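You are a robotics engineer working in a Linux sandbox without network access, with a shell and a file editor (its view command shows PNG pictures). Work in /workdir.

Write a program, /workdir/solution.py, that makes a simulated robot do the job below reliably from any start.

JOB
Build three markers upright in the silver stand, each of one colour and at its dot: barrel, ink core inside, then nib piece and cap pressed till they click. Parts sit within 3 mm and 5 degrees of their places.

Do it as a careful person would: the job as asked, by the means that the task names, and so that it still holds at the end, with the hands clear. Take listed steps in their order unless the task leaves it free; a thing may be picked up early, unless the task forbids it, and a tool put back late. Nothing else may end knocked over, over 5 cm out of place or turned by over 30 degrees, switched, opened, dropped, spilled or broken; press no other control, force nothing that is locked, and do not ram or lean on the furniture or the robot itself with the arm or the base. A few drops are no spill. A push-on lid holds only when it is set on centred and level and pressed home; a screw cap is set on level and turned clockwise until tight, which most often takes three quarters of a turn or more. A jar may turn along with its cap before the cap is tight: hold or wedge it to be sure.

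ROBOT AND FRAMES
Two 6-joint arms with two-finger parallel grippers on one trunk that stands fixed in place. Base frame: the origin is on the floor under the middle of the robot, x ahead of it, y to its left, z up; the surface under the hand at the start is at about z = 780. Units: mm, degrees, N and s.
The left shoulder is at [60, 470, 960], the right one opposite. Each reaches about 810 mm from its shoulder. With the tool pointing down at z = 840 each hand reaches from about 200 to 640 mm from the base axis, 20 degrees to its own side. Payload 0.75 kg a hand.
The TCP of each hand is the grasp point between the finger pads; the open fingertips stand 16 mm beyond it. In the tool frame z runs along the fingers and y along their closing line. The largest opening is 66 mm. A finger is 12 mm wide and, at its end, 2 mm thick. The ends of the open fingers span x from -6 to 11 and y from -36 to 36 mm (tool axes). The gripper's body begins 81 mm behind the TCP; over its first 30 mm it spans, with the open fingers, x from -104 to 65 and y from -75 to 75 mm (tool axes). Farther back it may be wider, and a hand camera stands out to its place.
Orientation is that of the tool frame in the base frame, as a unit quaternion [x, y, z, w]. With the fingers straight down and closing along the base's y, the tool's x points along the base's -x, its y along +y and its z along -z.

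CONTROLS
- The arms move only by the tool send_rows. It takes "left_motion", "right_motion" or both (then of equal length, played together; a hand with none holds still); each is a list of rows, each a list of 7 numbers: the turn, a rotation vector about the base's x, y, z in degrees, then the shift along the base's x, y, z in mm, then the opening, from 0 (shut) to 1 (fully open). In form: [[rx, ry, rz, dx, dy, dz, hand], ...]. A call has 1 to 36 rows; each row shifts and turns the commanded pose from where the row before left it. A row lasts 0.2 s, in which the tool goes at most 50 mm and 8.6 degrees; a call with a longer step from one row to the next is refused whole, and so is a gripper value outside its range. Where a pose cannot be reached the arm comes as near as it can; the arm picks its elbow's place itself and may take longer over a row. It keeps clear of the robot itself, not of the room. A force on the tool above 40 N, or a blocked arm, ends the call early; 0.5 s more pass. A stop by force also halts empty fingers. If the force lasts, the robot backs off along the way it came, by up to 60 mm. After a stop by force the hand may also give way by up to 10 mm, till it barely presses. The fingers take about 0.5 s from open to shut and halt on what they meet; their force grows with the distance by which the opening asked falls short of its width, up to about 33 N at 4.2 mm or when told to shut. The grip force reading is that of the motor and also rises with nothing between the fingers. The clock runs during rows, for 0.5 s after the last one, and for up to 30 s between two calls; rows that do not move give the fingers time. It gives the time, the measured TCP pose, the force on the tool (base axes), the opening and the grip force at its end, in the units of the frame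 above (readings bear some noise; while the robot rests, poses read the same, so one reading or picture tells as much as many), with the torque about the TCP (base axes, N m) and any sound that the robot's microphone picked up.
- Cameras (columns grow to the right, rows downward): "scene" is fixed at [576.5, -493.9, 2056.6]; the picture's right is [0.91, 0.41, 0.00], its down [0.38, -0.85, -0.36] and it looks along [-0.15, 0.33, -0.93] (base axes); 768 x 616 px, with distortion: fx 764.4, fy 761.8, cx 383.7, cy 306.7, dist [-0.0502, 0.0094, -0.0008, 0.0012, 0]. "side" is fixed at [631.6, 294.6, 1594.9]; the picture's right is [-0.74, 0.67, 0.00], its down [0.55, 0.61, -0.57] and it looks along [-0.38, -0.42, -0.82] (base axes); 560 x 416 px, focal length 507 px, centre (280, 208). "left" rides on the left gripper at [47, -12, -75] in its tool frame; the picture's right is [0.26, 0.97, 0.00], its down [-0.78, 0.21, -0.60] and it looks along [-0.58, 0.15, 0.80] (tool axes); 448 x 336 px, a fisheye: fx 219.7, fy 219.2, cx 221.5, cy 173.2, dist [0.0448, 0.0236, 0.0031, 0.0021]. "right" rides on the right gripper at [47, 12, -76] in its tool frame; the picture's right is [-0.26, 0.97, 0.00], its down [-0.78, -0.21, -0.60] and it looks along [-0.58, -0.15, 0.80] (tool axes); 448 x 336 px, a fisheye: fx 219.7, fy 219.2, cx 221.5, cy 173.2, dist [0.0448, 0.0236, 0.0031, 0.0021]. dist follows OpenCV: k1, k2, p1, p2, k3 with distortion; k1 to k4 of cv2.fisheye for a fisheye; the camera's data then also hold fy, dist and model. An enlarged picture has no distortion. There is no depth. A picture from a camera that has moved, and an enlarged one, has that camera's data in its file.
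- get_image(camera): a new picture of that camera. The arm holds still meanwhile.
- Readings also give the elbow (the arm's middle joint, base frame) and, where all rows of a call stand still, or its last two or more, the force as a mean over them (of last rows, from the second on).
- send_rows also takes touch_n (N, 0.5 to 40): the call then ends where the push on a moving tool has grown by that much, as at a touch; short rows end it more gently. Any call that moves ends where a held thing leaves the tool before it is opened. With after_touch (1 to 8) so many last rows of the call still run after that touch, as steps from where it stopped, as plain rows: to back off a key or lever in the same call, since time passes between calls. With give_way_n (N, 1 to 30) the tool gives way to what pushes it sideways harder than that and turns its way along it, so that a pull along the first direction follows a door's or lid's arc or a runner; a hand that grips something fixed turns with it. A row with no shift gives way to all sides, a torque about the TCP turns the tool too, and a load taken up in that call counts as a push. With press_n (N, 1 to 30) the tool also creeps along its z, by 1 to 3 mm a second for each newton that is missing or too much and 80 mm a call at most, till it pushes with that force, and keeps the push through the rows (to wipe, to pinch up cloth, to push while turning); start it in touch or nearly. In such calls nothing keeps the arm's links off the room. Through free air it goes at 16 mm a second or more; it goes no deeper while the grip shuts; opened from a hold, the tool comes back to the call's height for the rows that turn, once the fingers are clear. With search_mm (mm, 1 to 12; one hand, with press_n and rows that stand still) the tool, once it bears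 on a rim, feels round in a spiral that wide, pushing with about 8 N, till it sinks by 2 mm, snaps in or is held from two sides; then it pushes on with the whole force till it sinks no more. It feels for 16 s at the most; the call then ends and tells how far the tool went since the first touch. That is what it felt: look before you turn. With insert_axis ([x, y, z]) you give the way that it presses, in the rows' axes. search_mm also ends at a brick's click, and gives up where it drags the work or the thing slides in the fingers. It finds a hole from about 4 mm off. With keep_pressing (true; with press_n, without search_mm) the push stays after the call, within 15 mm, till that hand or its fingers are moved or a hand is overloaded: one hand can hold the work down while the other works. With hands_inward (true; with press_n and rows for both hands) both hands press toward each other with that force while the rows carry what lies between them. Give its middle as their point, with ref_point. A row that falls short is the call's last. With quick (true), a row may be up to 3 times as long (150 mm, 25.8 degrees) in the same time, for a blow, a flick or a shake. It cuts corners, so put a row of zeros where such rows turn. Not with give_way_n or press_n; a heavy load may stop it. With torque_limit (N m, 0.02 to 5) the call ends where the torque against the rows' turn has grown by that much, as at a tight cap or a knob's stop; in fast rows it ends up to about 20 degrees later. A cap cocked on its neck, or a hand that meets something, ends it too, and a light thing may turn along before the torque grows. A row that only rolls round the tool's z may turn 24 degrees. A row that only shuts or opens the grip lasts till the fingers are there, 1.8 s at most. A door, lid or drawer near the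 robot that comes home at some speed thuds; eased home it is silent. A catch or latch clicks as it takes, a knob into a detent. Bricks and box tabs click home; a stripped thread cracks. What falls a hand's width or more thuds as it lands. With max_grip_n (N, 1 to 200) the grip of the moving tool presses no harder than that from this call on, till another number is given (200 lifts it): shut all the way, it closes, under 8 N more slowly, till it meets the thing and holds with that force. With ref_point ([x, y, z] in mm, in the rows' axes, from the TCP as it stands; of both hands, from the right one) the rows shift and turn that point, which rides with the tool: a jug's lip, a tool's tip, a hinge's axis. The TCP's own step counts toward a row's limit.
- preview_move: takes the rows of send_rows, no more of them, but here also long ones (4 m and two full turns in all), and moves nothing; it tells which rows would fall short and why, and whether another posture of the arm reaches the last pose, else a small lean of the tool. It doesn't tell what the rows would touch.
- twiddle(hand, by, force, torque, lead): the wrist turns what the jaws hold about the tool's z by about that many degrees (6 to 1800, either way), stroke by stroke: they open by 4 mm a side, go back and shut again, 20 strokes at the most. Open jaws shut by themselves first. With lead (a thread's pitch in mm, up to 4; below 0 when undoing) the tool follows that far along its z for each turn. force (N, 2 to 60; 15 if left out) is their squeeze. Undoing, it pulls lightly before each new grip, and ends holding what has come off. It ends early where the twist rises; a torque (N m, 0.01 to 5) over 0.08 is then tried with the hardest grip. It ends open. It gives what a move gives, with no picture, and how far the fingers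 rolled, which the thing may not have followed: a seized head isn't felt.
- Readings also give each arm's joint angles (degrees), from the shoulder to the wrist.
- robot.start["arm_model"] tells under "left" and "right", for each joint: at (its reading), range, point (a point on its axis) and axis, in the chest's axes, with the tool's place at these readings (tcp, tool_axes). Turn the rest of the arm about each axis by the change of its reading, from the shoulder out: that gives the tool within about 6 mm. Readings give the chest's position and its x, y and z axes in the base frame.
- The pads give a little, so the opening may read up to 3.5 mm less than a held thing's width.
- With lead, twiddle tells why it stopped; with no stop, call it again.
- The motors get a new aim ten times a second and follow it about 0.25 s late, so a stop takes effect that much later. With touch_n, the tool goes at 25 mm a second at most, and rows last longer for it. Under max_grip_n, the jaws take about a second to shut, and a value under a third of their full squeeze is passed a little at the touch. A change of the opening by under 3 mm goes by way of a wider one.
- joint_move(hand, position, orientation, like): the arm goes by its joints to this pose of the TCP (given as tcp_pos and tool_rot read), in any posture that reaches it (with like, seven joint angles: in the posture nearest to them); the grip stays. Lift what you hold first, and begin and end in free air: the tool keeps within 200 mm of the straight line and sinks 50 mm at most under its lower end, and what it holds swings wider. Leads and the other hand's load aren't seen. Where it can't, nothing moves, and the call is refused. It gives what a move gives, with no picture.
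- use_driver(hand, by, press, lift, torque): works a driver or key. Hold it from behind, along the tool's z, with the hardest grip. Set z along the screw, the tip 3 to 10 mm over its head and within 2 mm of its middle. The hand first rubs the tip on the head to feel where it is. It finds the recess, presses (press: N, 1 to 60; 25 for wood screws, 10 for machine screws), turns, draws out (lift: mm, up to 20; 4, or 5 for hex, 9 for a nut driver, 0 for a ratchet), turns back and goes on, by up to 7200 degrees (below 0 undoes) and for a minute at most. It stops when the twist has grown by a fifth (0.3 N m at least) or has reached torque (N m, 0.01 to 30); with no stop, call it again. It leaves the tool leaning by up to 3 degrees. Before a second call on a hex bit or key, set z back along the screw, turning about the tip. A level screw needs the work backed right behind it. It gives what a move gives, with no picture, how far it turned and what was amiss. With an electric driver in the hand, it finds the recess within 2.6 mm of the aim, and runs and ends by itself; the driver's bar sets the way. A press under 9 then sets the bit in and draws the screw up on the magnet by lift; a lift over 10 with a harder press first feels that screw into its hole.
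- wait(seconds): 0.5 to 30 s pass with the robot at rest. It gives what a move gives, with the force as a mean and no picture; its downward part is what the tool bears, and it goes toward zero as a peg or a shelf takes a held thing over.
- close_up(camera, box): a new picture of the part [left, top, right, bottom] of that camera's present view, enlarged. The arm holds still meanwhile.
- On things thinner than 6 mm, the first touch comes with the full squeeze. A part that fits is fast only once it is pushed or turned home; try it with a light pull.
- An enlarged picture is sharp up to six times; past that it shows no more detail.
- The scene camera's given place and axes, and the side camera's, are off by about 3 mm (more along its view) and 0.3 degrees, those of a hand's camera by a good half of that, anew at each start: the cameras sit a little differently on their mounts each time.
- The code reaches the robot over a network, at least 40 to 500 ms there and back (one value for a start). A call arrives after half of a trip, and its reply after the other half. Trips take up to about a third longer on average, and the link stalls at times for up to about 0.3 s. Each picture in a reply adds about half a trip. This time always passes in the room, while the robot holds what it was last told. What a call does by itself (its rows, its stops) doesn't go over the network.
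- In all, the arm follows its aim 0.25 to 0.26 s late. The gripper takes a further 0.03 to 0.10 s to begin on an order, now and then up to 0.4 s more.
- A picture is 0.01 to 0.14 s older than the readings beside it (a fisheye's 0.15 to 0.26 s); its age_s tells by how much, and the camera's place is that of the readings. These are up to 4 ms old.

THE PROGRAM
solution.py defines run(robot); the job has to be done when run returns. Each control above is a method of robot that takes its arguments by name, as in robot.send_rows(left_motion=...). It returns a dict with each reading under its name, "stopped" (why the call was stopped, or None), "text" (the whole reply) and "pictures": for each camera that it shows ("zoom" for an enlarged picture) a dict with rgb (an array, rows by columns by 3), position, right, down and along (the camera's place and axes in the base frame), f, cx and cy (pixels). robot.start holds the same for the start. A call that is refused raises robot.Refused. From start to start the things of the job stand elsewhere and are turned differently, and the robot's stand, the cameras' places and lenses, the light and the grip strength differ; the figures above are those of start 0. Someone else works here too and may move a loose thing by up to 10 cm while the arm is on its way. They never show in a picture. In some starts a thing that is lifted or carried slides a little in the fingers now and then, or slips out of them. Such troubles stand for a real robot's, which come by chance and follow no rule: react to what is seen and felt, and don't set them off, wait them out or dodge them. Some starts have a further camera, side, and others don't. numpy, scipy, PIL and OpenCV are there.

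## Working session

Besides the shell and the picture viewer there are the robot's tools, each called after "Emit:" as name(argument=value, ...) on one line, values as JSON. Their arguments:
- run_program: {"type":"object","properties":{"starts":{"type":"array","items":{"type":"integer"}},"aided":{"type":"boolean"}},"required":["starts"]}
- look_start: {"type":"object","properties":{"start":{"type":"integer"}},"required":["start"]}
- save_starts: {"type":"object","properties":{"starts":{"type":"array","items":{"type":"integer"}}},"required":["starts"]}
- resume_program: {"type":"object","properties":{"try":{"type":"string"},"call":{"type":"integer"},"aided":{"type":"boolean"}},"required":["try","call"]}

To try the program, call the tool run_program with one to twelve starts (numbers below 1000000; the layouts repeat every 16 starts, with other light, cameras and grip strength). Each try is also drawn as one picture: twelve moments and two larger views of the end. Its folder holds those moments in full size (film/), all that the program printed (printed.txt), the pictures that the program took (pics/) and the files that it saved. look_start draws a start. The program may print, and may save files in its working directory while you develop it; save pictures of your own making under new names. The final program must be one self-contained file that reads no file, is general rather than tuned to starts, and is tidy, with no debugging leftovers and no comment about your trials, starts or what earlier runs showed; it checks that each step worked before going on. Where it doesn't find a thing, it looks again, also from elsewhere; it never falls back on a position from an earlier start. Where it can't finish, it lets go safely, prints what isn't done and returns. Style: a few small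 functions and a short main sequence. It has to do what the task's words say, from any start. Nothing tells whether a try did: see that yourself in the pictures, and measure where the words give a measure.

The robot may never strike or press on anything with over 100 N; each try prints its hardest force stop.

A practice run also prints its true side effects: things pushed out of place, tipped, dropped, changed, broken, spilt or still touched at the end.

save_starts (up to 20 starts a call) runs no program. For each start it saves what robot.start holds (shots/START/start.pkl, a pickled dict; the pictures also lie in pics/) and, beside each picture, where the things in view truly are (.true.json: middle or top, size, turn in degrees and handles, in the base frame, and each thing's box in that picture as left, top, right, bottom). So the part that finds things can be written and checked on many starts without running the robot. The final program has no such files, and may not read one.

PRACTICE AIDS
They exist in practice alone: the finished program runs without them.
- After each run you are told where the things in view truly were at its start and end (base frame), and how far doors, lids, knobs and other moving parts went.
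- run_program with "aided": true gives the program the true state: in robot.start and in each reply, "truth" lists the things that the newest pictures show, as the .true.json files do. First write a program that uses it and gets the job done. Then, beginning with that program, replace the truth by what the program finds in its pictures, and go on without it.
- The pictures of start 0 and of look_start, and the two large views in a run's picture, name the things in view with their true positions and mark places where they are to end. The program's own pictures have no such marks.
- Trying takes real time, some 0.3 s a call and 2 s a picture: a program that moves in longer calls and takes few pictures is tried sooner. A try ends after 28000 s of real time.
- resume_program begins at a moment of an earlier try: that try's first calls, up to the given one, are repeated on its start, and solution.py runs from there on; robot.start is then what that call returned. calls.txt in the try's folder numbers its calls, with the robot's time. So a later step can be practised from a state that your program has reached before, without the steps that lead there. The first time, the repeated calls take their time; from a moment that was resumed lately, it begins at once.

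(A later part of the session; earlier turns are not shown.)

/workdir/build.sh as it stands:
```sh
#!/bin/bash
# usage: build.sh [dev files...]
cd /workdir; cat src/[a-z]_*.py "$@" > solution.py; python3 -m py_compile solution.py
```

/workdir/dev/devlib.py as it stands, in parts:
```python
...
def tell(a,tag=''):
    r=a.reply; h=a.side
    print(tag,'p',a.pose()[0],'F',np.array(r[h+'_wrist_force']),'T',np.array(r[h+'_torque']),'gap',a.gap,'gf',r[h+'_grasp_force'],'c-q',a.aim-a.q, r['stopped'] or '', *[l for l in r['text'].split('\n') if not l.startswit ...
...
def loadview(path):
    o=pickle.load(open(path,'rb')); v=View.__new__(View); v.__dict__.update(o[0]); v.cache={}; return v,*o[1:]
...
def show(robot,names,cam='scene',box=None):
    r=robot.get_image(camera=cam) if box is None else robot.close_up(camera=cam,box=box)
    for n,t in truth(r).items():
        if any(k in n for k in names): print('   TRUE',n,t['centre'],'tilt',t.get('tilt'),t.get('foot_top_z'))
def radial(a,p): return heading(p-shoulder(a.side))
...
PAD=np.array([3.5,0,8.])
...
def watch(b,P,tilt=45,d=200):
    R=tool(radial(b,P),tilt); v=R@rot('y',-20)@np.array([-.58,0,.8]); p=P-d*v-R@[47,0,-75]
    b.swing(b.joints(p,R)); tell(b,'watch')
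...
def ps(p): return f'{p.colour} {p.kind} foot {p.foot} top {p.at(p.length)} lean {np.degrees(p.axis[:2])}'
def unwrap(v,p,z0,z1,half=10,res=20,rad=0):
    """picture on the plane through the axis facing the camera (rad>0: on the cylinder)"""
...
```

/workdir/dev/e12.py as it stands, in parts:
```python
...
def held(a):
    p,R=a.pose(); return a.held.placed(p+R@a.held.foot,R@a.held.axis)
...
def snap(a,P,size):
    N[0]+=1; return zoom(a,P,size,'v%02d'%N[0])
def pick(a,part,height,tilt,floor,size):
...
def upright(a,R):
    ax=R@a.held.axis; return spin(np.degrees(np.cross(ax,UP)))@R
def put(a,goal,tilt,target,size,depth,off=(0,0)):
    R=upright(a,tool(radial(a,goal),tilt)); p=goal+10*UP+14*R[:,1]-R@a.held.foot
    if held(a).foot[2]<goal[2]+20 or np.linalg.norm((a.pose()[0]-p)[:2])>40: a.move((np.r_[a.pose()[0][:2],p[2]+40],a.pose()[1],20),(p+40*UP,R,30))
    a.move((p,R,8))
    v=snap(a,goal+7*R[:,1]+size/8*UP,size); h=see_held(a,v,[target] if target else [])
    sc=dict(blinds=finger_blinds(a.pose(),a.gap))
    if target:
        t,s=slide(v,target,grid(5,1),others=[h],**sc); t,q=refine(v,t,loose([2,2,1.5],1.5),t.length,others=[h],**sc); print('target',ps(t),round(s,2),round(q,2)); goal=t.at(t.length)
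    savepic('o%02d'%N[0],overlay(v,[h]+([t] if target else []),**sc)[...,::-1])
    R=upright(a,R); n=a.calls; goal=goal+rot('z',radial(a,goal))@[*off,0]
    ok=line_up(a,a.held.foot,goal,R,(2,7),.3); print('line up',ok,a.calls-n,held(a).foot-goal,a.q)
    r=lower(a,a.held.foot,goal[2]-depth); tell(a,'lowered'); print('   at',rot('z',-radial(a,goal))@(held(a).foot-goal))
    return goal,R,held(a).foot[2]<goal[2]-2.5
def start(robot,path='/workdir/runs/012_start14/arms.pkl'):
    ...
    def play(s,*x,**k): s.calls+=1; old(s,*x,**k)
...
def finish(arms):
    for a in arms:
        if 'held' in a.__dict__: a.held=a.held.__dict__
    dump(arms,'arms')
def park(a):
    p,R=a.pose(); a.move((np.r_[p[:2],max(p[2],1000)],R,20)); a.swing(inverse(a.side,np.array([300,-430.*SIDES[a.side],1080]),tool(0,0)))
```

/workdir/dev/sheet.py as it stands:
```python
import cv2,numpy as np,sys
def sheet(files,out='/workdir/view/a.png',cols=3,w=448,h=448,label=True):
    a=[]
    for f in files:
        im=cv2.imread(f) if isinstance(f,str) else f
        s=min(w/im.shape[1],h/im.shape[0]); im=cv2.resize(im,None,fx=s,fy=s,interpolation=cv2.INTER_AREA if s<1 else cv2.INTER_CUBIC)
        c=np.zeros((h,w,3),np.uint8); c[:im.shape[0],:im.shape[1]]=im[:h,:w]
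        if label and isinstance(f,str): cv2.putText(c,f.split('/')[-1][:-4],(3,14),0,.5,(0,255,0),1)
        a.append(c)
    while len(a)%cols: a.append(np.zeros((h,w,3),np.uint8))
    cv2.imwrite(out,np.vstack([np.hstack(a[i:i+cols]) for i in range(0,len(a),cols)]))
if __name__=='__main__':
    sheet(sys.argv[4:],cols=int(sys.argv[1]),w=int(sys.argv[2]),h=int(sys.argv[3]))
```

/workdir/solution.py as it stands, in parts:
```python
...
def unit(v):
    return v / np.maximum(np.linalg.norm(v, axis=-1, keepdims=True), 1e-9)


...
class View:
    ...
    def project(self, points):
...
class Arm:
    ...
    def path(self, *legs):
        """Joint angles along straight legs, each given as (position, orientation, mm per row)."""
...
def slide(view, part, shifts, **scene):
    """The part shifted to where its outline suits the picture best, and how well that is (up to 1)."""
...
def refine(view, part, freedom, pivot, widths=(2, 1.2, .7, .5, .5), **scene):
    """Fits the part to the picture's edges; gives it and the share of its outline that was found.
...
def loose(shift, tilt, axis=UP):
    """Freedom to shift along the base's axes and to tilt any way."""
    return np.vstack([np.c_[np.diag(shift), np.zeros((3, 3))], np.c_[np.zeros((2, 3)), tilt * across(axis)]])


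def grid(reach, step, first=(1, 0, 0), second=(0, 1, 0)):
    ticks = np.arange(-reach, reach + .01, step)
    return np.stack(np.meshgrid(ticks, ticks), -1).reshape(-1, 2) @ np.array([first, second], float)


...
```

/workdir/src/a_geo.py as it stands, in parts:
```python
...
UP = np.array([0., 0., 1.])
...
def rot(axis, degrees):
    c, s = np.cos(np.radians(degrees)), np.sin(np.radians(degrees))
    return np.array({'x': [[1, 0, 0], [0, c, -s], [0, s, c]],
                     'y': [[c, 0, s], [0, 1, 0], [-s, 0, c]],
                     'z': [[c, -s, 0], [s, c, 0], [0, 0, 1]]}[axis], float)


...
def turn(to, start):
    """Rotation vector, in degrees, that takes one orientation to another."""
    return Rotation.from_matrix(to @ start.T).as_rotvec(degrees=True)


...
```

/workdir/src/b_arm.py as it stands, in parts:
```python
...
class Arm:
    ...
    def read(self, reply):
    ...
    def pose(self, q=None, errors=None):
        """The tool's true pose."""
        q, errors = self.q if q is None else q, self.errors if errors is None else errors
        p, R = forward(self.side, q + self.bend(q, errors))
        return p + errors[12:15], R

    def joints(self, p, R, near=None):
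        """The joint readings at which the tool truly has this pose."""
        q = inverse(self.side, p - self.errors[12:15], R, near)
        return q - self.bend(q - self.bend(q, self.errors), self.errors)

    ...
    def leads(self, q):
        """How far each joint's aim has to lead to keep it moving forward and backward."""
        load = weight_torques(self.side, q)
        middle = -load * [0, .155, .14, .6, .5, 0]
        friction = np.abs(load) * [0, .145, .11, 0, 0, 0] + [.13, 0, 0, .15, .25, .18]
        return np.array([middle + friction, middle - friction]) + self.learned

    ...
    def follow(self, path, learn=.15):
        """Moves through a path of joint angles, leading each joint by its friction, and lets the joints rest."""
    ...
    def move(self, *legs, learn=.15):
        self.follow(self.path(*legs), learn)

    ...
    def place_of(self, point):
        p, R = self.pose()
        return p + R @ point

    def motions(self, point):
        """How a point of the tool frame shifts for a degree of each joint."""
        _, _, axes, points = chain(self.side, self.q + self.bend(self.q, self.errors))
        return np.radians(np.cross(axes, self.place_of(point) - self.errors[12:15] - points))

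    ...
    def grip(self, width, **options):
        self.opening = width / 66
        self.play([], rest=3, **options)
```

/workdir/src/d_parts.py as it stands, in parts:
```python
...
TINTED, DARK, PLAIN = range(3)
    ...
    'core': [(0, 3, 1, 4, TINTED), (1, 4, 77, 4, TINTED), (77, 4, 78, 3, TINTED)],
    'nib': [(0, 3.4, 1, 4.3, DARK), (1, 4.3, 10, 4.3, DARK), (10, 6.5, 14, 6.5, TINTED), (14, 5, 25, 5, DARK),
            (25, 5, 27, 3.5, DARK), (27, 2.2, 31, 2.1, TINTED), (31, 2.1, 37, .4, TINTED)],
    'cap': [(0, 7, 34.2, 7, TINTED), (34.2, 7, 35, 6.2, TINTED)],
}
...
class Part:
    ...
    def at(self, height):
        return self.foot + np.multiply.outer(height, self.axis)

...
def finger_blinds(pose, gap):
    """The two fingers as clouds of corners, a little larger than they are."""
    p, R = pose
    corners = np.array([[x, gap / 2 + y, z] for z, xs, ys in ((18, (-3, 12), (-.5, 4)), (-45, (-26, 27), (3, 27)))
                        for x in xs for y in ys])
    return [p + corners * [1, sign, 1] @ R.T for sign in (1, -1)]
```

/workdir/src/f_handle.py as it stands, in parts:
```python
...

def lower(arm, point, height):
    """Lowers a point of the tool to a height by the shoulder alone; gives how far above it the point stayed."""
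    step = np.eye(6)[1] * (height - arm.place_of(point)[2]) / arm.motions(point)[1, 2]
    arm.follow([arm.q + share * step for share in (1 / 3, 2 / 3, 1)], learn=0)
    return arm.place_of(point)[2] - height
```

```bash
cd /workdir
python3 - <<'E'
s=open('src/f_handle.py').read()
a=s.index("def lower(")
s=s[:a]+'''def lower(arm, point, height, push=8):
    """Lowers a point of the tool by the shoulder alone, which leaves the other joints at rest.

    It ends at the height, or where the aim has gone push mm beyond something that is in the way.
    """
    rate, resting = arm.motions(point)[1, 2], arm.aim
    ahead = arm.leads(arm.q)[0, 1]
    aim = arm.q[1] + ahead
    arm.play([np.r_[resting[0], aim - .3, resting[2:]]], rest=0)
    while (left := arm.place_of(point)[2] - height) > .8 and (aim - arm.q[1] - ahead) * -rate < push:
        goal = aim + min(left, 6) / -rate
        arm.play([np.r_[resting[0], angle, resting[2:]] for angle in np.linspace(aim, goal, 3)[1:]])
        aim = goal
    arm.follow([arm.q])
    return left < 2

'''
open('src/f_handle.py','w').write(s)
s=open('dev/e12.py').read()
s+='''
def press(a,goal,R,depth,limit=30,n=25):
    for i in range(n):
        now=held(a).foot; t=np.r_[goal[:2],now[2]-3.]
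        if now[2]<goal[2]-depth: break
        q=a.joints(t-R@a.held.foot,R,a.q)
        a.play([a.aim+(q-a.q)*s for s in (.5,1)]); tell(a,'press'); print('     at',rot('z',-radial(a,goal))@(held(a).foot-goal),turn(a.pose()[1],R))
        if a.reply['stopped'] or a.reply[a.side+'_wrist_force'][2]>limit: break
'''
open('dev/e12.py','w').write(s)
E
cat > dev/e12a.py <<'E'
def run(robot):
    arms=L,Rr=start(robot,'/workdir/runs/020_start14/arms.pkl'); a=Rr
    B=Part('barrel','blue',[473,-55,797])
    pick(a,Part('core','blue',[505,-170,791]),66,30,818,80)
    for off in ((1.5,0),(0,1.5),(-1.5,0),(0,-2),(0,0)):
        goal,R,ok=put(a,B.at(100),30,B,70,6,off); print('== OFF',off,ok)
        if off!=(0,0): p,R=a.pose(); a.move((p+25*UP,R,5))
    a.move((goal-50*UP-R@a.held.foot,R,4),learn=0); tell(a,'deep')
    a.grip(30); tell(a,'open'); p,R=a.pose(); a.move((p+40*UP,R,8)); snap(a,goal,50); park(a); show(robot,['blue marker b','blue ink'])
    a=L
    pick(a,Part('nib','blue',[446,160,791]),21,40,0,55)
    watch(Rr,B.at(130),45,200)
    goal,R,ok=put(a,B.at(100),40,B,50,4); snap(Rr,B.at(110),50)
    finish(arms)
E
./build.sh dev/devlib.py dev/e12.py dev/e12a.py; tail -1 runs/020_start14/calls.txt
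```

```text
161 297.1 s get_image
```

Emit:
resume_program(try="020_start14", call=161, aided=true)

```text
start 14: the program ran to its end; ended at 595 s after 183 calls; force stops 0; side effects: refill blue nose is still touched; picture: runs/021_start14/film.png
truly, at the start (base frame, mm): red marker barrel middle [505.0, 170.0, 841.0], turned -90.0 degrees; red ink core middle [505.0, -222.0, 830.0], turned -90.0 degrees; purple marker barrel middle [505.0, 222.0, 841.0], turned -90.0 degrees; purple ink core middle [505.0, -118.0, 830.0], turned -90.0 degrees; blue marker barrel middle [505.0, 118.0, 841.0], turned -90.0 degrees; blue ink core middle [505.0, -170.0, 830.0], turned -90.0 degrees; red nib piece middle [375.0, 273.0, 798.0], turned 95.0 degrees; red marker cap middle [401.0, -57.0, 808.0], turned -42.0 degrees; purple nib piece middle [412.0, 63.0, 809.0], turned 11.0 degrees; purple marker cap middle [341.0, -139.0, 798.0], turned 33.0 degrees; blue nib piece middle [446.0, 160.0, 809.0], turned -58.0 degrees; blue marker cap middle [432.0, -205.0, 808.0], turned -148.0 degrees; marker stand middle [465.0, 0.0, 808.0], turned -90.0 degrees; marker parts board middle [450.0, 0.0, 796.0], turned -90.0 degrees; dark green fine tip cap middle [659.0, 222.0, 787.0], turned 54.0 degrees; light green marker middle [676.0, -96.0, 790.0], turned 157.0 degrees
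truly, at the end (base frame, mm): red marker barrel middle [505.0, 170.0, 841.0], turned -90.0 degrees; red ink core middle [505.0, -222.0, 830.0], turned -90.0 degrees; purple marker barrel middle [505.0, 222.0, 841.0], turned -90.0 degrees; purple ink core middle [505.0, -118.0, 830.0], turned -90.0 degrees; blue marker barrel middle [447.0, -16.0, 831.0], turned -144.0 degrees; blue ink core middle [412.0, -32.0, 815.0], turned -95.0 degrees; red nib piece middle [375.0, 273.0, 798.0], turned 95.0 degrees; red marker cap middle [401.0, -57.0, 808.0], turned -42.0 degrees; purple nib piece middle [412.0, 63.0, 809.0], turned 11.0 degrees; purple marker cap middle [341.0, -139.0, 798.0], turned 33.0 degrees; blue nib piece middle [464.0, -57.0, 916.0], turned -70.0 degrees; blue marker cap middle [432.0, -205.0, 808.0], turned -148.0 degrees; marker stand middle [465.0, 0.0, 808.0], turned -90.0 degrees; marker parts board middle [450.0, 0.0, 796.0], turned -90.0 degrees; light green marker middle [676.0, -96.0, 790.0], turned 157.0 degrees; grid paper pad middle [696.0, -8.0, 782.0], turned -92.0 degrees
truly, parts that move: spray button slides from 0 (shut) to 6 (open) mm: -0 at the start, -0 to -0 on the way, -0 at the end
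.36 -47.25 959.73] F [ 0.4  1.  -0.9] T [ 0.05 -0.05 -0.02] gap 7.1 gf 33.4 c-q [ 0.05 -1.45 -0.61  0.05  0.14  0.18] 
   at [ 0.25 -0.05 -7.42]
== OFF (-1.5, 0) True
held blue core foot [462.69 -46.27 906.93] top [462.74 -45.85 984.93] lean [0.04 0.31] 1.0 0.99 change [-0.07 -0.2   0.24] in tool [4.3  0.35 7.27]
target blue barrel foot [474.89 -51.28 797.03] top [472.11 -47.02 896.9 ] lean [-1.59  2.44] 0.1 0.11
line up True 6 [0.54 0.54 4.77] [45.94 28.99 70.21 -1.88 51.5  -0.98]
lowered p [474.1  -48.05 960.13] F [1.6 1.  0. ] T [0.03 0.05 0.  ] gap 7.1 gf 32.4 c-q [ 0.03 -1.42 -0.74  0.1   0.16  0.13] 
   at [-0.56  0.24 -6.79]
== OFF (0, -2) True
held blue core foot [465.19 -45.32 906.1 ] top [464.73 -45.71 984.1 ] lean [-0.33 -0.29] 1.0 0.98 change [ 0.24  0.03 -0.25] in tool [4.73 0.24 7.59]
target blue barrel foot [475.22 -51.3  796.97] top [472.8  -47.11 896.85] lean [-1.39  2.4 ] 0.12 0.14
line up True 26 [0.33 0.16 3.05] [46.05 29.09 70.31 -1.78 51.41 -0.99]
lowered p [471.06 -46.44 959.91] F [4.7 4.2 0.9] T [-0.06  0.11  0.  ] gap 7.1 gf 32.8 c-q [-0.16 -1.41 -1.03  0.24  0.36 -0.19] 
   at [-2.02  2.03 -7.2 ]
== OFF (0, 0) True
deep p [471.16 -48.08 917.45] F [-1.1 -1.1 -1.1] T [ 0.06 -0.01 -0.03] gap 7.1 gf 33.2 c-q [-0.04 -1.04 -1.35  0.03  0.34  0.1 ] 
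open p [471.36 -48.1  917.74] F [-0.1 -1.2 -1. ] T [ 0.04 -0.02  0.  ] gap 30.1 gf 0.0 c-q [-0.04 -1.03 -1.33  0.11  0.34  0.06] 
   TRUE blue marker barrel [447.0, -16.0, 831.0] tilt 90 [823.0, 840.0]
   TRUE blue ink core [412.0, -32.0, 815.0] tilt 123 [790.0, 841.0]
seen blue nib foot [446.92 159.87 791.03] top [447.37 159.82 828.03] lean [ 0.71 -0.07] 0.8182971489066354 0.5647058823529412
line up True 5 [ 0.23 -0.14  0.17] [ 38.75  24.55 116.94  -2.38  -0.91   5.22]
grip p [445.41 161.23 820.58] F [ 0.4 -0.7 -0.6] T [ 0.   -0.01  0.  ] gap 11.5 gf 33.0 c-q [-0.08 -1.09 -0.4  -0.27 -0.15  0.1 ] 
watch p [ 406.54 -126.58  884.11] F [-0.5  0.2  1.4] T [ 0.1  -0.09  0.03] gap 30.1 gf 0.1 c-q [ 0.81 -0.34 -0.56  8.55 -2.24 -8.38] 
held blue nib foot [485.29 -51.65 902.92] top [484.26 -50.15 939.87] lean [-1.6   2.31] 0.95 0.53 change [ 3.17 -4.93 -1.7 ] in tool [ 1.14 -0.55 12.28]
target blue barrel foot [468. -60. 797.] top [468. -60. 897.] lean [0. 0.] 0.0 0.0
line up False 30 [-2.   -1.33  4.27] [51.17 42.22 57.76  6.2  42.72 -0.5 ]
lowered p [463.88 -54.36 925.25] F [-2.7  3.1 -1.9] T [ 0.   -0.1  -0.01] gap 11.4 gf 33.2 c-q [-0.09 -1.55 -0.77  0.26  0.06 -0.4 ] 
   at [-0.63 -2.64 -3.27]
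```

```bash
cd /workdir; head -22 runs/021_start14/printed.txt | cut -c1-190; python3 dev/sheet.py 4 480 480 runs/021_start14/o0[126].png runs/021_start14/o0[89].png $(ls runs/021_start14/pics/*zoom.png | tail -4 | sed -n '1p;4p')
```

```text
seen blue core foot [ 501.51 -171.64  793.02] top [ 502.28 -171.55  871.01] lean [0.56 0.07] 0.9991098432473733 0.9865771812080537
line up True 29 [-0.23  1.37 -1.72] [34.28 26.07 96.58 -0.08 28.68 -3.49]
grip p [ 502.22 -171.51  866.18] F [-1.2 -0.4 -1.2] T [0.02 0.04 0.  ] gap 7.1 gf 32.7 c-q [ 0.02 -1.31 -0.42  0.61 -0.1  -0.5 ] 
held blue core foot [463.55 -45.57 909.93] top [462.96 -45.37 987.93] lean [-0.44  0.15] 0.98 1.0 change [0.3  0.15 3.03] in tool [2.73 0.26 4.95]
target blue barrel foot [474.94 -51.33 797.04] top [472.05 -46.89 896.9 ] lean [-1.66  2.54] 0.12 0.13
line up True 8 [0.64 0.54 6.06] [46.13 29.28 69.42 -1.74 52.12 -1.56]
lowered p [474.24 -45.54 960.81] F [1.1 0.2 0. ] T [-0.04  0.06 -0.02] gap 7.1 gf 33.1 c-q [-0.   -1.38 -0.65  0.15 -0.06 -0.05] 
   at [ 0.03 -0.42 -6.21]
== OFF (1.5, 0) True
held blue core foot [462.58 -46.27 906.28] top [462.83 -45.97 984.28] lean [0.18 0.22] 1.0 0.99 change [-0.07 -0.3  -0.06] in tool [4.36 0.09 7.58]
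target blue barrel foot [474.96 -51.24 797.03] top [472.11 -46.96 896.9 ] lean [-1.63  2.45] 0.1 0.12
line up True 6 [0.41 0.62 5.59] [46.34 29.12 69.73 -1.98 52.12 -0.67]
lowered p [471.51 -45.13 958.78] F [2.7 1.3 1.4] T [-0.05  0.09  0.06] gap 7.1 gf 32.8 c-q [ 0.01 -1.44 -0.62  0.15  0.02  0.07] 
   at [-0.74  0.21 -8.29]
== OFF (0, 1.5) True
held blue core foot [462.56 -45.02 906.1 ] top [462.59 -45.01 984.1 ] lean [0.03 0.01] 1.0 1.0 change [-0.32  0.19 -0.08] in tool [4.42 0.34 7.56]
target blue barrel foot [474.74 -51.2  797.03] top [471.98 -46.8  896.9 ] lean [-1.58  2.52] 0.09 0.12
line up True 7 [0.59 0.48 6.15] [46.07 28.57 70.61 -1.68 51.51 -1.08]
lowered p [472.36 -47.25 959.73] F [ 0.4  1.  -0.9] T [ 0.05 -0.05 -0.02] gap 7.1 gf 33.4 c-q [ 0.05 -1.45 -0.61  0.05  0.14  0.18] 
   at [ 0.25 -0.05 -7.42]
== OFF (-1.5, 0) True
held blue core foot [462.69 -46.27 906.93] top [462.74 -45.85 984.93] lean [0.04 0.31] 1.0 0.99 change [-0.07 -0.2   0.24] in tool [4.3  0.35 7.27]
```

View /workdir/view/a.png

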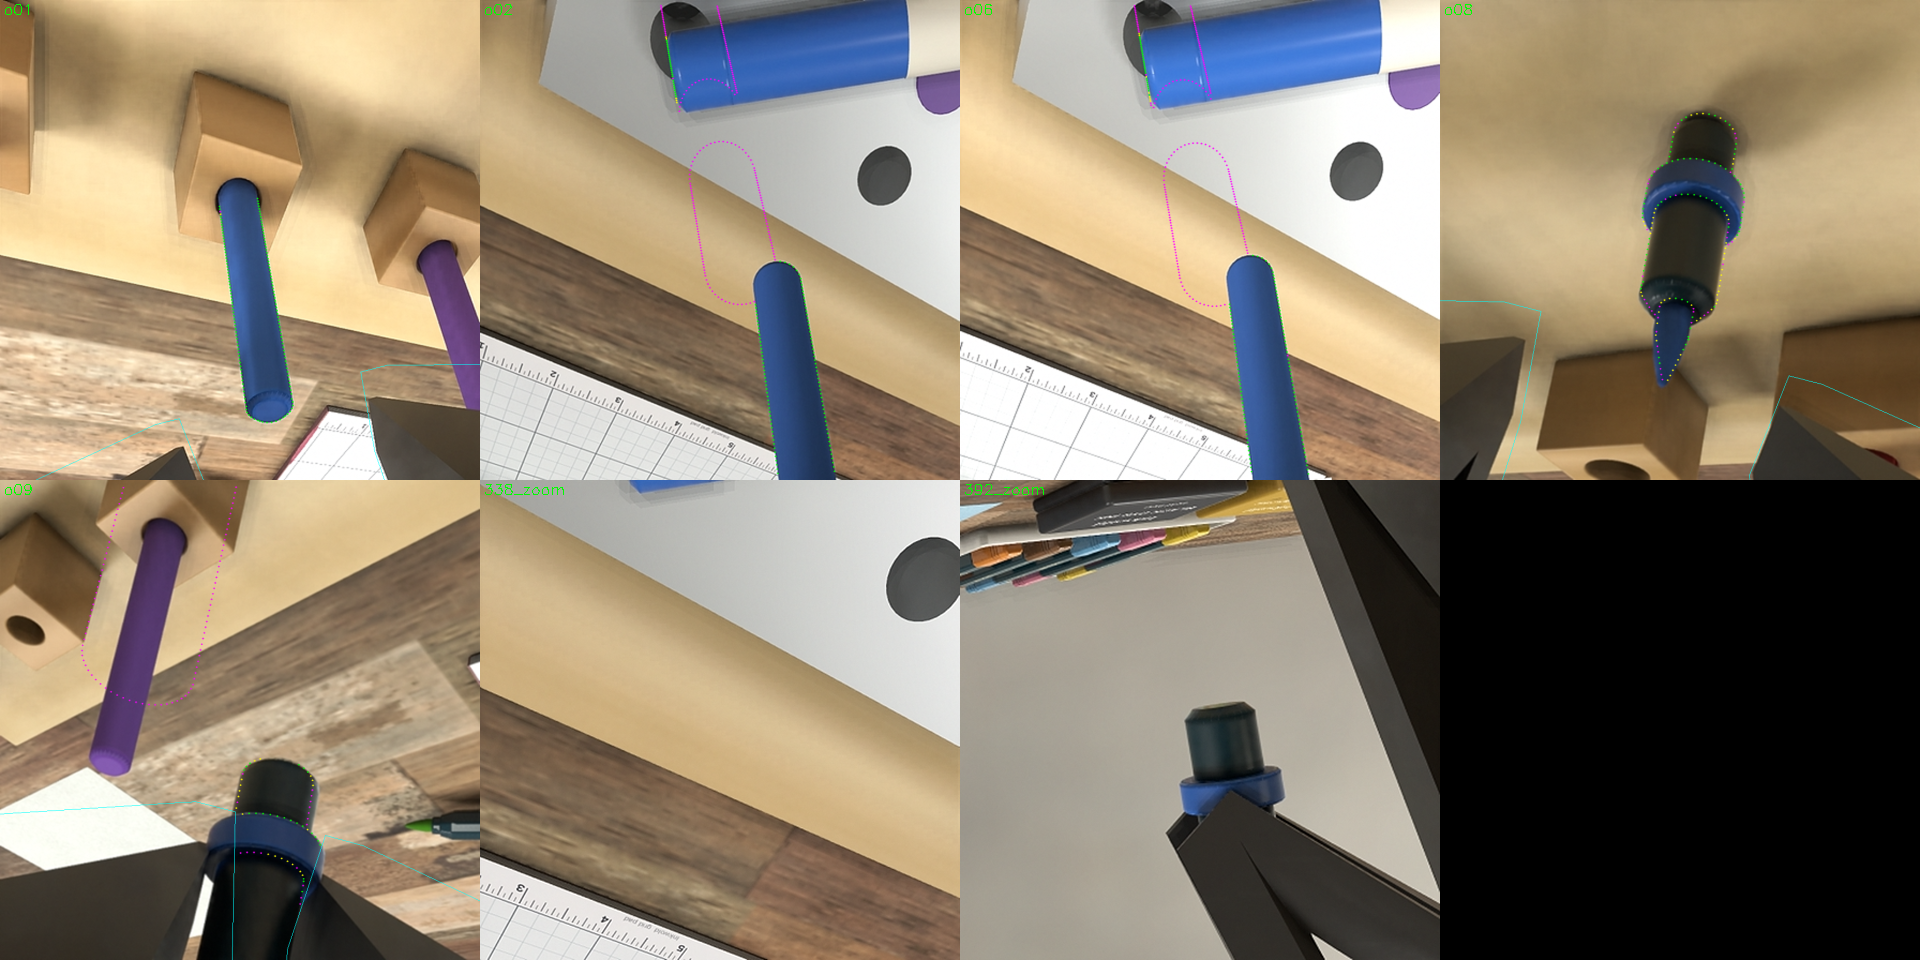

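```bash
cd /workdir; ls runs/021_start14/pics | grep png | tr '\n' ' '; echo; diff <(head -161 runs/021_start14/calls.txt) runs/020_start14/calls.txt | head -12; python3 dev/sheet.py 2 768 616 $(ls runs/021_start14/pics/*scene.png | sed -n 2p) $(ls runs/020_start14/pics/*scene.png | tail -1)
```

```text
197_scene.png 198_left.png 199_right.png 202_zoom.png 239_zoom.png 256_zoom.png 271_zoom.png 287_zoom.png 302_zoom.png 338_zoom.png 342_scene.png 345_zoom.png 357_zoom.png 392_zoom.png 
35c35
< 35 76.5 s get_image
---
> 35 76.6 s get_image
37,161c37,161
< 37 80.3 s send_rows
< 38 83.2 s send_rows
< 39 83.3 s close_up
< 40 86.1 s send_rows
< 41 88.2 s send_rows
< 42 89.7 s send_rows
< 43 93.2 s send_rows
```

View /workdir/view/a.png

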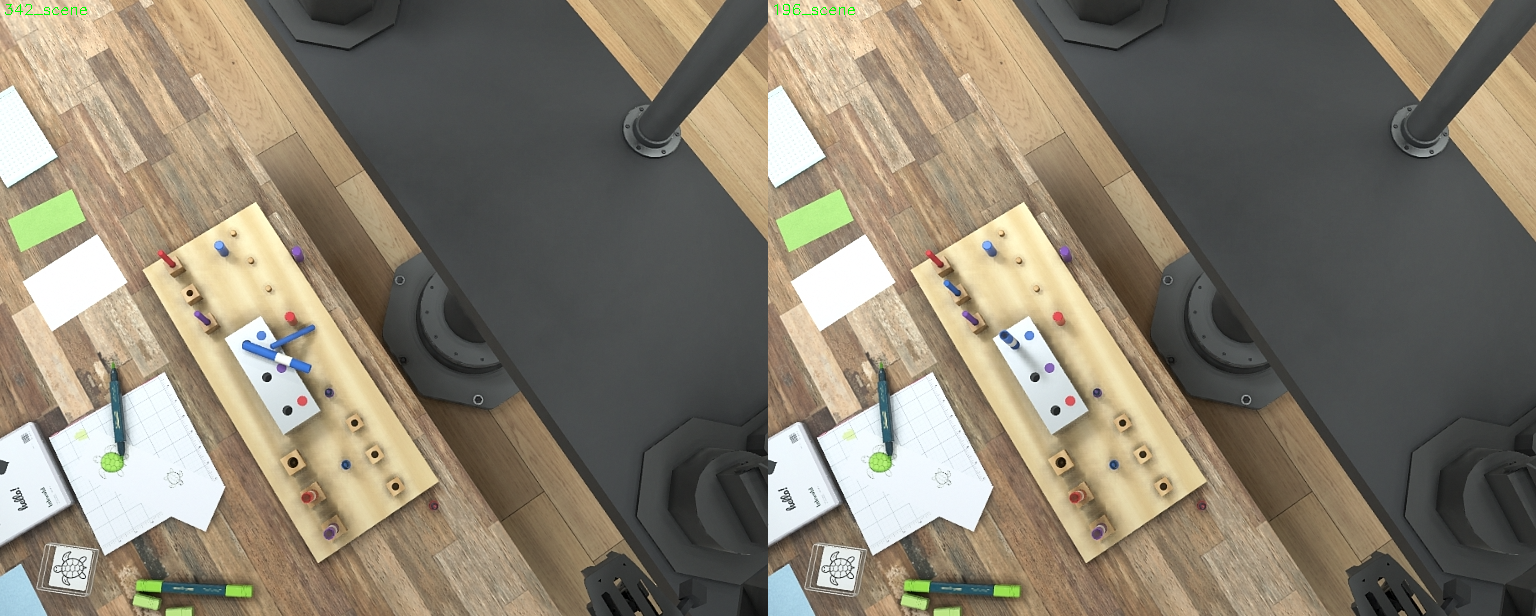

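```bash
cd /workdir; python3 -c "
import cv2;cv2.imwrite('view/a.png',cv2.imread('runs/021_start14/pics/197_scene.png')[250:480,150:400])"; python3 dev/sheet.py 2 700 700 $(ls runs/021_start14/pics/392_zoom.png) runs/021_start14/o08.png; cp view/a.png view/b.png; python3 -c "
import cv2;cv2.imwrite('view/a.png',cv2.imread('runs/021_start14/pics/197_scene.png')[250:480,150:400])"
```

```text
(no output)
```

View /workdir/view/a.png

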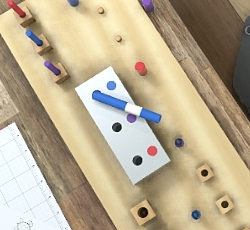

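```bash
cd /workdir
./build.sh dev/devlib.py; cat > dev/t2.py <<'E'
import sys,time; sys.path[:0]=['/workdir','/workdir/dev']
from solution import *
from sheet import sheet
d='/workdir/runs/021_start14/'
ims=[]
v,pose=loadview(d+'v08.pkl'); ims.append(unwrap(v,Part('nib','blue',[446.92,159.87,791.03],unit(np.array([.012,0,1]))),-3,41,10,20))
v,pose=loadview(d+'v10.pkl'); p=Part('nib','blue',[464,-57,894]); p,s=slide(v,p,grid(12,1,v.axes[:,0],v.axes[:,1])); p,q=refine(v,p,loose([3,3,3],5),10,blinds=[p.foot+[[x,y,z] for x in(-9,9) for y in(-9,9) for z in(15,50)]]); print(ps(p),s,q)
ims.append(unwrap(v,p,-3,41,10,20))
t=[]
for f,gap in ((d+'v08.pkl',33),(d+'v01.pkl',33),(d+'v09.pkl',11.5),('/workdir/runs/014_start14/v1.pkl',33)):
    v,(p,R)=loadview(f); im=cv2.resize(cv2.convertScaleAbs(v.rgb[...,::-1],alpha=1.6),None,fx=2,fy=2)
    for s in(1,-1):
        for x in(-1,9.5):
            for y in (0,2): cv2.circle(im,tuple(np.int32(2*v.project(p+R@[x,s*(gap/2+y),16])+.5)),3,(0,255,0) if x>0 else (0,0,255),-1)
    c=np.int32(2*v.project(p+R@[4,0,16])); y=np.clip(c[1]-110,0,len(im)-220); t.append(cv2.resize(im[y:y+220],(896,220)))
cv2.imwrite('/workdir/view/a.png',np.hstack(ims+[np.vstack(t)]))
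E
python3 dev/t2.py
```

```text
blue nib foot [464.68 -54.78 896.82] top [467.21 -56.65 933.69] lean [ 3.92 -2.9 ] 0.37630460616689254 0.5714285714285714
```

View /workdir/view/a.png

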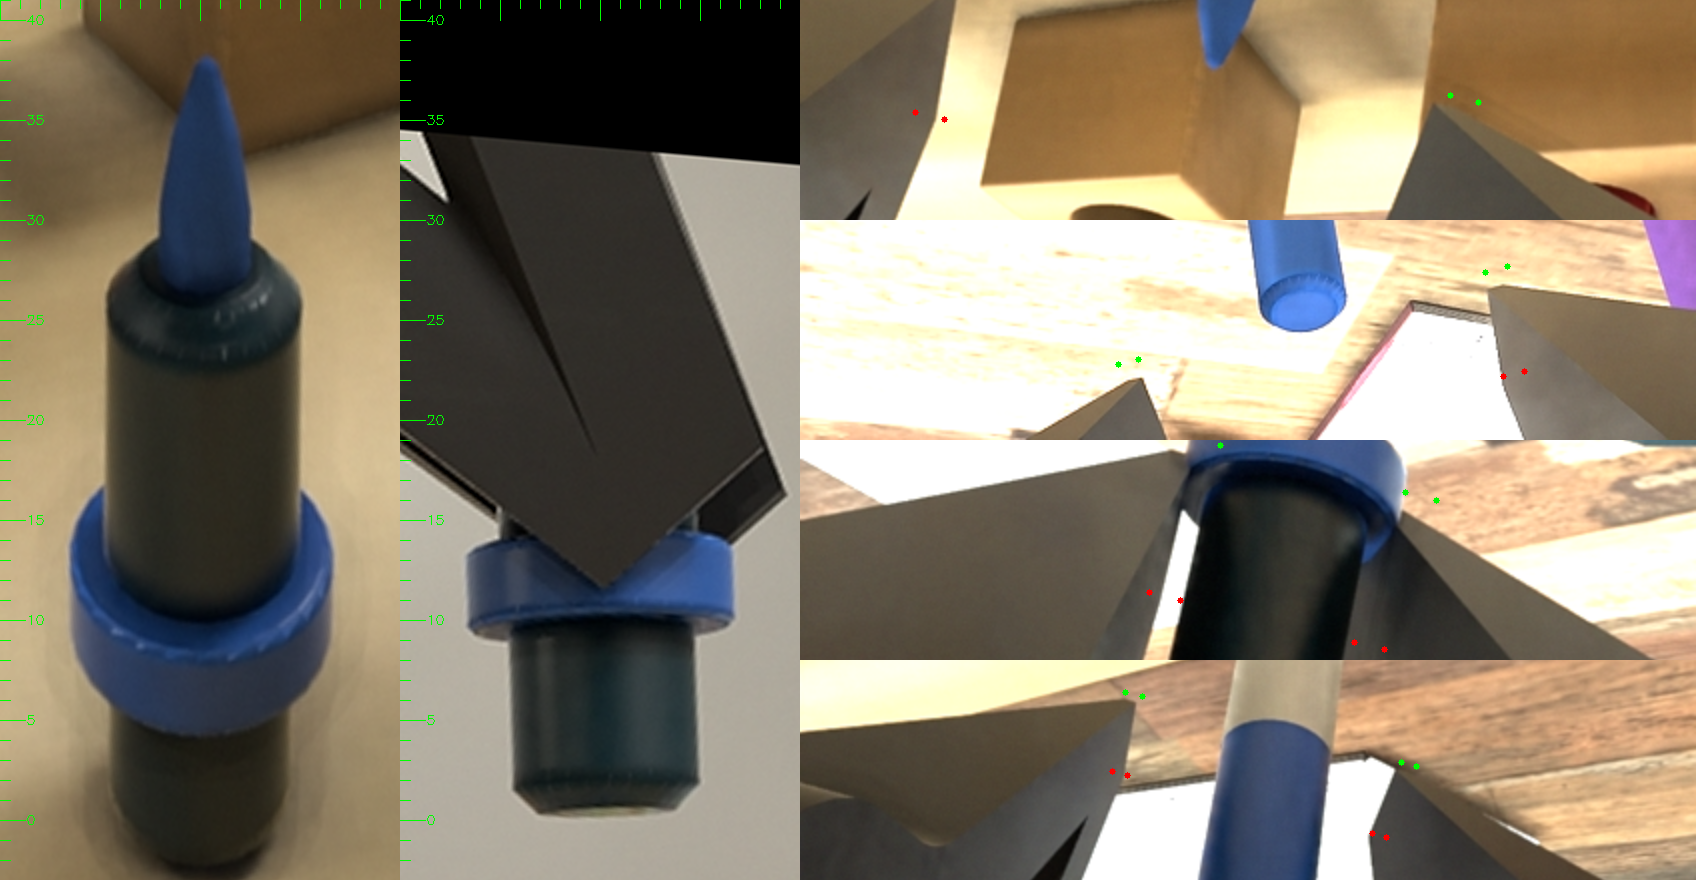

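```bash
cd /workdir; python3 - <<'E'
s=open('src/d_parts.py').read()
a=s.index("    'nib': ["); b=s.index("    'cap': [")
s=s[:a]+"""    'nib': [(0, 3.4, 1.4, 4.5, DARK), (1.4, 4.5, 10, 4.5, DARK), (10, 6.5, 14, 6.5, TINTED),
            (14, 4.85, 25.8, 4.85, DARK), (25.8, 4.85, 27.3, 3.3, DARK), (27.3, 2.25, 31, 2.2, TINTED),
            (31, 2.2, 37, .6, TINTED)],
"""+s[b:]
s=s.replace("((18, (-3, 12), (-.5, 4)), (-45, (-26, 27), (3, 27)))","((16, (-2, 10), (0, 4)), (-45, (-25, 26), (4, 27)))")
open('src/d_parts.py','w').write(s)
s=open('dev/e12.py').read()
s=s.replace("def put(a,goal,tilt,target,size,depth,off=(0,0)):","def put(a,goal,tilt,target,size,depth,off=(0,0),mouth=100):")
s=s.replace("goal=t.at(t.length)","goal=t.at(mouth); R=upright(a,R); a.move((t.at(t.length)+8*UP-R@a.held.foot,R,5)); assert q>.3")
open('dev/e12.py','w').write(s)
E
cat > dev/e12a.py <<'E'
def away(a,d=40):
    a.grip(30); a.follow([a.q]); tell(a,'open'); p,R=a.pose(); a.move((p+d*UP,R,8))
def run(robot):
    arms=L,Rr=start(robot); a=L
    pick(a,Part('barrel','blue',[505,118,791]),80,45,818,100)
    H=np.array([473,-55,825.])
    for i in range(3):
        goal,R,ok=put(a,H,45,None,90,6)
        if ok: break
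        p,R=a.pose(); a.move((p+25*UP,R,5))
    a.move((goal-26*UP-R@a.held.foot,R,3),learn=0); away(a); park(a)
    a=Rr; B=Part('barrel','blue',[473,-55,797])
    pick(a,Part('core','blue',[505,-170,791]),66,30,818,80)
    for off in ((1.5,0),(0,1.5),(-1.5,0),(0,-2),(0,0)):
        goal,R,ok=put(a,B.at(100),30,B,70,7,off); print('== OFF',off,ok)
        if off!=(0,0): p,R=a.pose(); a.move((p+25*UP,R,5))
    a.move((goal-50*UP-R@a.held.foot,R,4),learn=0); tell(a,'deep'); away(a); snap(a,goal,50); park(a); show(robot,['blue marker b','blue ink'])
    a=L
    pick(a,Part('nib','blue',[446,160,791]),25,40,0,55)
    watch(Rr,B.at(130),35,200)
    goal,R,ok=put(a,B.at(100),40,B,50,4); snap(Rr,B.at(110),50)
    press(a,goal,R,13,33); snap(Rr,B.at(110),50); show(robot,['blue'],'right'); away(a); park(a); park(Rr)
    a=Rr; Nb=Part('nib','blue',B.at(90))
    pick(a,Part('cap','blue',[432,-205,791]),24,30,0,55)
    watch(L,B.at(140),40,200)
    goal,R,ok=put(a,Nb.at(37),30,Nb,60,4,mouth=27); snap(L,B.at(120),60)
    press(a,goal,R,17,33); snap(L,B.at(120),60); show(robot,['blue'],'left'); away(a); park(a); snap(L,B.at(120),60);  park(L); show(robot,['blue'])
E
./build.sh dev/devlib.py dev/e12.py dev/e12a.py
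```

```text
(no output)
```

Emit:
resume_program(try="012_start14", call=34, aided=true)

```text
start 14: the program ran to its end; ended at 576 s after 307 calls; force stops 0; side effects: none; picture: runs/022_start14/film.png
truly, at the start (base frame, mm): red marker barrel middle [505.0, 170.0, 841.0], turned -90.0 degrees; red ink core middle [505.0, -222.0, 830.0], turned -90.0 degrees; purple marker barrel middle [505.0, 222.0, 841.0], turned -90.0 degrees; purple ink core middle [505.0, -118.0, 830.0], turned -90.0 degrees; blue marker barrel middle [505.0, 118.0, 841.0], turned -90.0 degrees; blue ink core middle [505.0, -170.0, 830.0], turned -90.0 degrees; red nib piece middle [375.0, 273.0, 798.0], turned 95.0 degrees; red marker cap middle [401.0, -57.0, 808.0], turned -42.0 degrees; purple nib piece middle [412.0, 63.0, 809.0], turned 11.0 degrees; purple marker cap middle [341.0, -139.0, 798.0], turned 33.0 degrees; blue nib piece middle [446.0, 160.0, 809.0], turned -58.0 degrees; blue marker cap middle [432.0, -205.0, 808.0], turned -148.0 degrees; marker stand middle [465.0, 0.0, 808.0], turned -90.0 degrees; marker parts board middle [450.0, 0.0, 796.0], turned -90.0 degrees; dark green fine tip cap middle [659.0, 222.0, 787.0], turned 54.0 degrees; light green marker middle [676.0, -96.0, 790.0], turned 157.0 degrees
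truly, at the end (base frame, mm): red marker barrel middle [505.0, 170.0, 841.0], turned -90.0 degrees; red ink core middle [505.0, -222.0, 830.0], turned -90.0 degrees; purple marker barrel middle [505.0, 222.0, 841.0], turned -90.0 degrees; purple ink core middle [505.0, -118.0, 830.0], turned -90.0 degrees; blue marker barrel middle [473.0, -55.0, 847.0], turned -101.0 degrees; blue ink core middle [570.0, 20.0, 791.0], turned 100.0 degrees; red nib piece middle [375.0, 273.0, 798.0], turned 95.0 degrees; red marker cap middle [401.0, -57.0, 808.0], turned -42.0 degrees; purple nib piece middle [412.0, 63.0, 809.0], turned 11.0 degrees; purple marker cap middle [341.0, -139.0, 798.0], turned 33.0 degrees; blue nib piece middle [473.0, -55.0, 907.0], turned -68.0 degrees; blue marker cap middle [473.0, -55.0, 919.0], turned -137.0 degrees; spray button middle [630.0, 575.0, 892.0], slid to -0.0 (shut 0.0, open 6.0); stamp scrubber middle [625.0, 440.0, 786.0], turned -88.0 degrees; stamp cleaner spray middle [630.0, 575.0, 830.0], turned -90.0 degrees
truly, parts that move: spray button slides from 0 (shut) to 6 (open) mm: -0 at the start, -0 to -0 on the way, -0 at the end
]
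press p [472.02 -55.   933.79] F [-0.2  0.4 18. ] T [0.03 0.01 0.02] gap 12.7 gf 32.6 c-q [ 0.05  1.93 -0.12  0.15  1.11 -0.11] 
     at [ -0.35   0.43 -14.01] [-0.02 -0.17 -0.1 ]
press p [471.92 -53.72 933.93] F [-4.1 -4.4 16.3] T [ 0.04 -0.15 -0.03] gap 12.7 gf 33.3 c-q [-0.01  2.11  0.16 -0.2   0.81  0.51] 
     at [  0.51   1.51 -13.86] [ 0.12 -0.09  0.51]
press p [472.61 -53.75 933.91] F [ 0.6 -0.6 19.9] T [-0.18  0.05  0.04] gap 12.7 gf 33.6 c-q [-0.09  2.28  0.34 -0.25  0.8   0.43] 
     at [  1.08   1.03 -13.88] [ 0.31 -0.18 -0.  ]
press p [473.95 -54.44 934.  ] F [-3.4 -2.5 22.9] T [ 0.03 -0.12  0.05] gap 12.7 gf 33.2 c-q [-0.09  2.5   0.36 -0.1   1.17 -0.04] 
     at [  1.69  -0.43 -13.78] [ 0.49 -0.37 -0.37]
press p [473.45 -54.24 933.91] F [-0.6 -0.8 24.2] T [ 0.11 -0.14 -0.05] gap 12.7 gf 32.7 c-q [-0.07  2.71  0.4  -0.16  1.46  0.28] 
     at [  1.44  -0.02 -13.88] [ 0.31 -0.44  0.24]
press p [473.44 -55.03 933.7 ] F [ 0.9 -0.7 26.8] T [ 0.24 -0.13  0.01] gap 12.7 gf 32.6 c-q [-0.04  2.93  0.44 -0.11  1.54  0.09] 
     at [  0.77  -0.5  -14.09] [ 0.28 -0.21 -0.19]
press p [473.43 -55.22 933.8 ] F [ 0.6 -0.3 26.4] T [ 0.1  -0.06 -0.02] gap 12.7 gf 33.5 c-q [ 0.01  3.18  0.53 -0.04  1.51 -0.18] 
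     at [  0.6   -0.62 -13.99] [ 0.26 -0.17 -0.25]
press p [472.79 -54.94 933.7 ] F [-3.1 -2.8 24.1] T [ 0.13 -0.12  0.01] gap 12.7 gf 33.5 c-q [ 0.02  3.37  0.74 -0.08  1.21  0.16] 
     at [  0.24  -0.07 -14.09] [-0.01 -0.17  0.27]
press p [472.9  -54.84 933.7 ] F [-1.5 -1.4 27.4] T [-0.09  0.09  0.  ] gap 12.7 gf 32.6 c-q [ 0.03  3.57  0.95 -0.11  0.97  0.5 ] 
     at [  0.41  -0.07 -14.09] [ 0.03 -0.21  0.27]
press p [472.76 -54.51 933.71] F [ 0.5  0.8 30.3] T [-0.17  0.12 -0.01] gap 12.7 gf 33.0 c-q [ 0.03  3.79  1.07 -0.28  0.9   0.72] 
     at [  0.61   0.36 -14.08] [ 0.23 -0.16  0.14]
   TRUE blue marker barrel [473.0, -55.0, 846.0] tilt 0 [796.0, 896.0]
   TRUE blue ink core [570.0, 20.0, 791.0] tilt 80 [779.0, 803.0]
   TRUE blue nib piece [473.0, -54.0, 906.0] tilt 0 [887.0, 924.0]
   TRUE blue marker cap [473.0, -54.0, 918.0] tilt 0 [900.0, 936.0]
open p [463.85 -64.69 881.46] F [ 0.2 -0.7  0.4] T [0.02 0.05 0.  ] gap 29.4 gf 0.1 c-q [ 0.03 -1.36 -0.71 -0.14  0.1   0.28] 
   TRUE blue marker barrel [473.0, -55.0, 847.0] tilt 0 [797.0, 897.0]
   TRUE blue ink core [570.0, 20.0, 791.0] tilt 80 [779.0, 803.0]
   TRUE blue nib piece [473.0, -55.0, 907.0] tilt 0 [888.0, 925.0]
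   TRUE blue marker cap [473.0, -55.0, 919.0] tilt 0 [901.0, 936.0]
```

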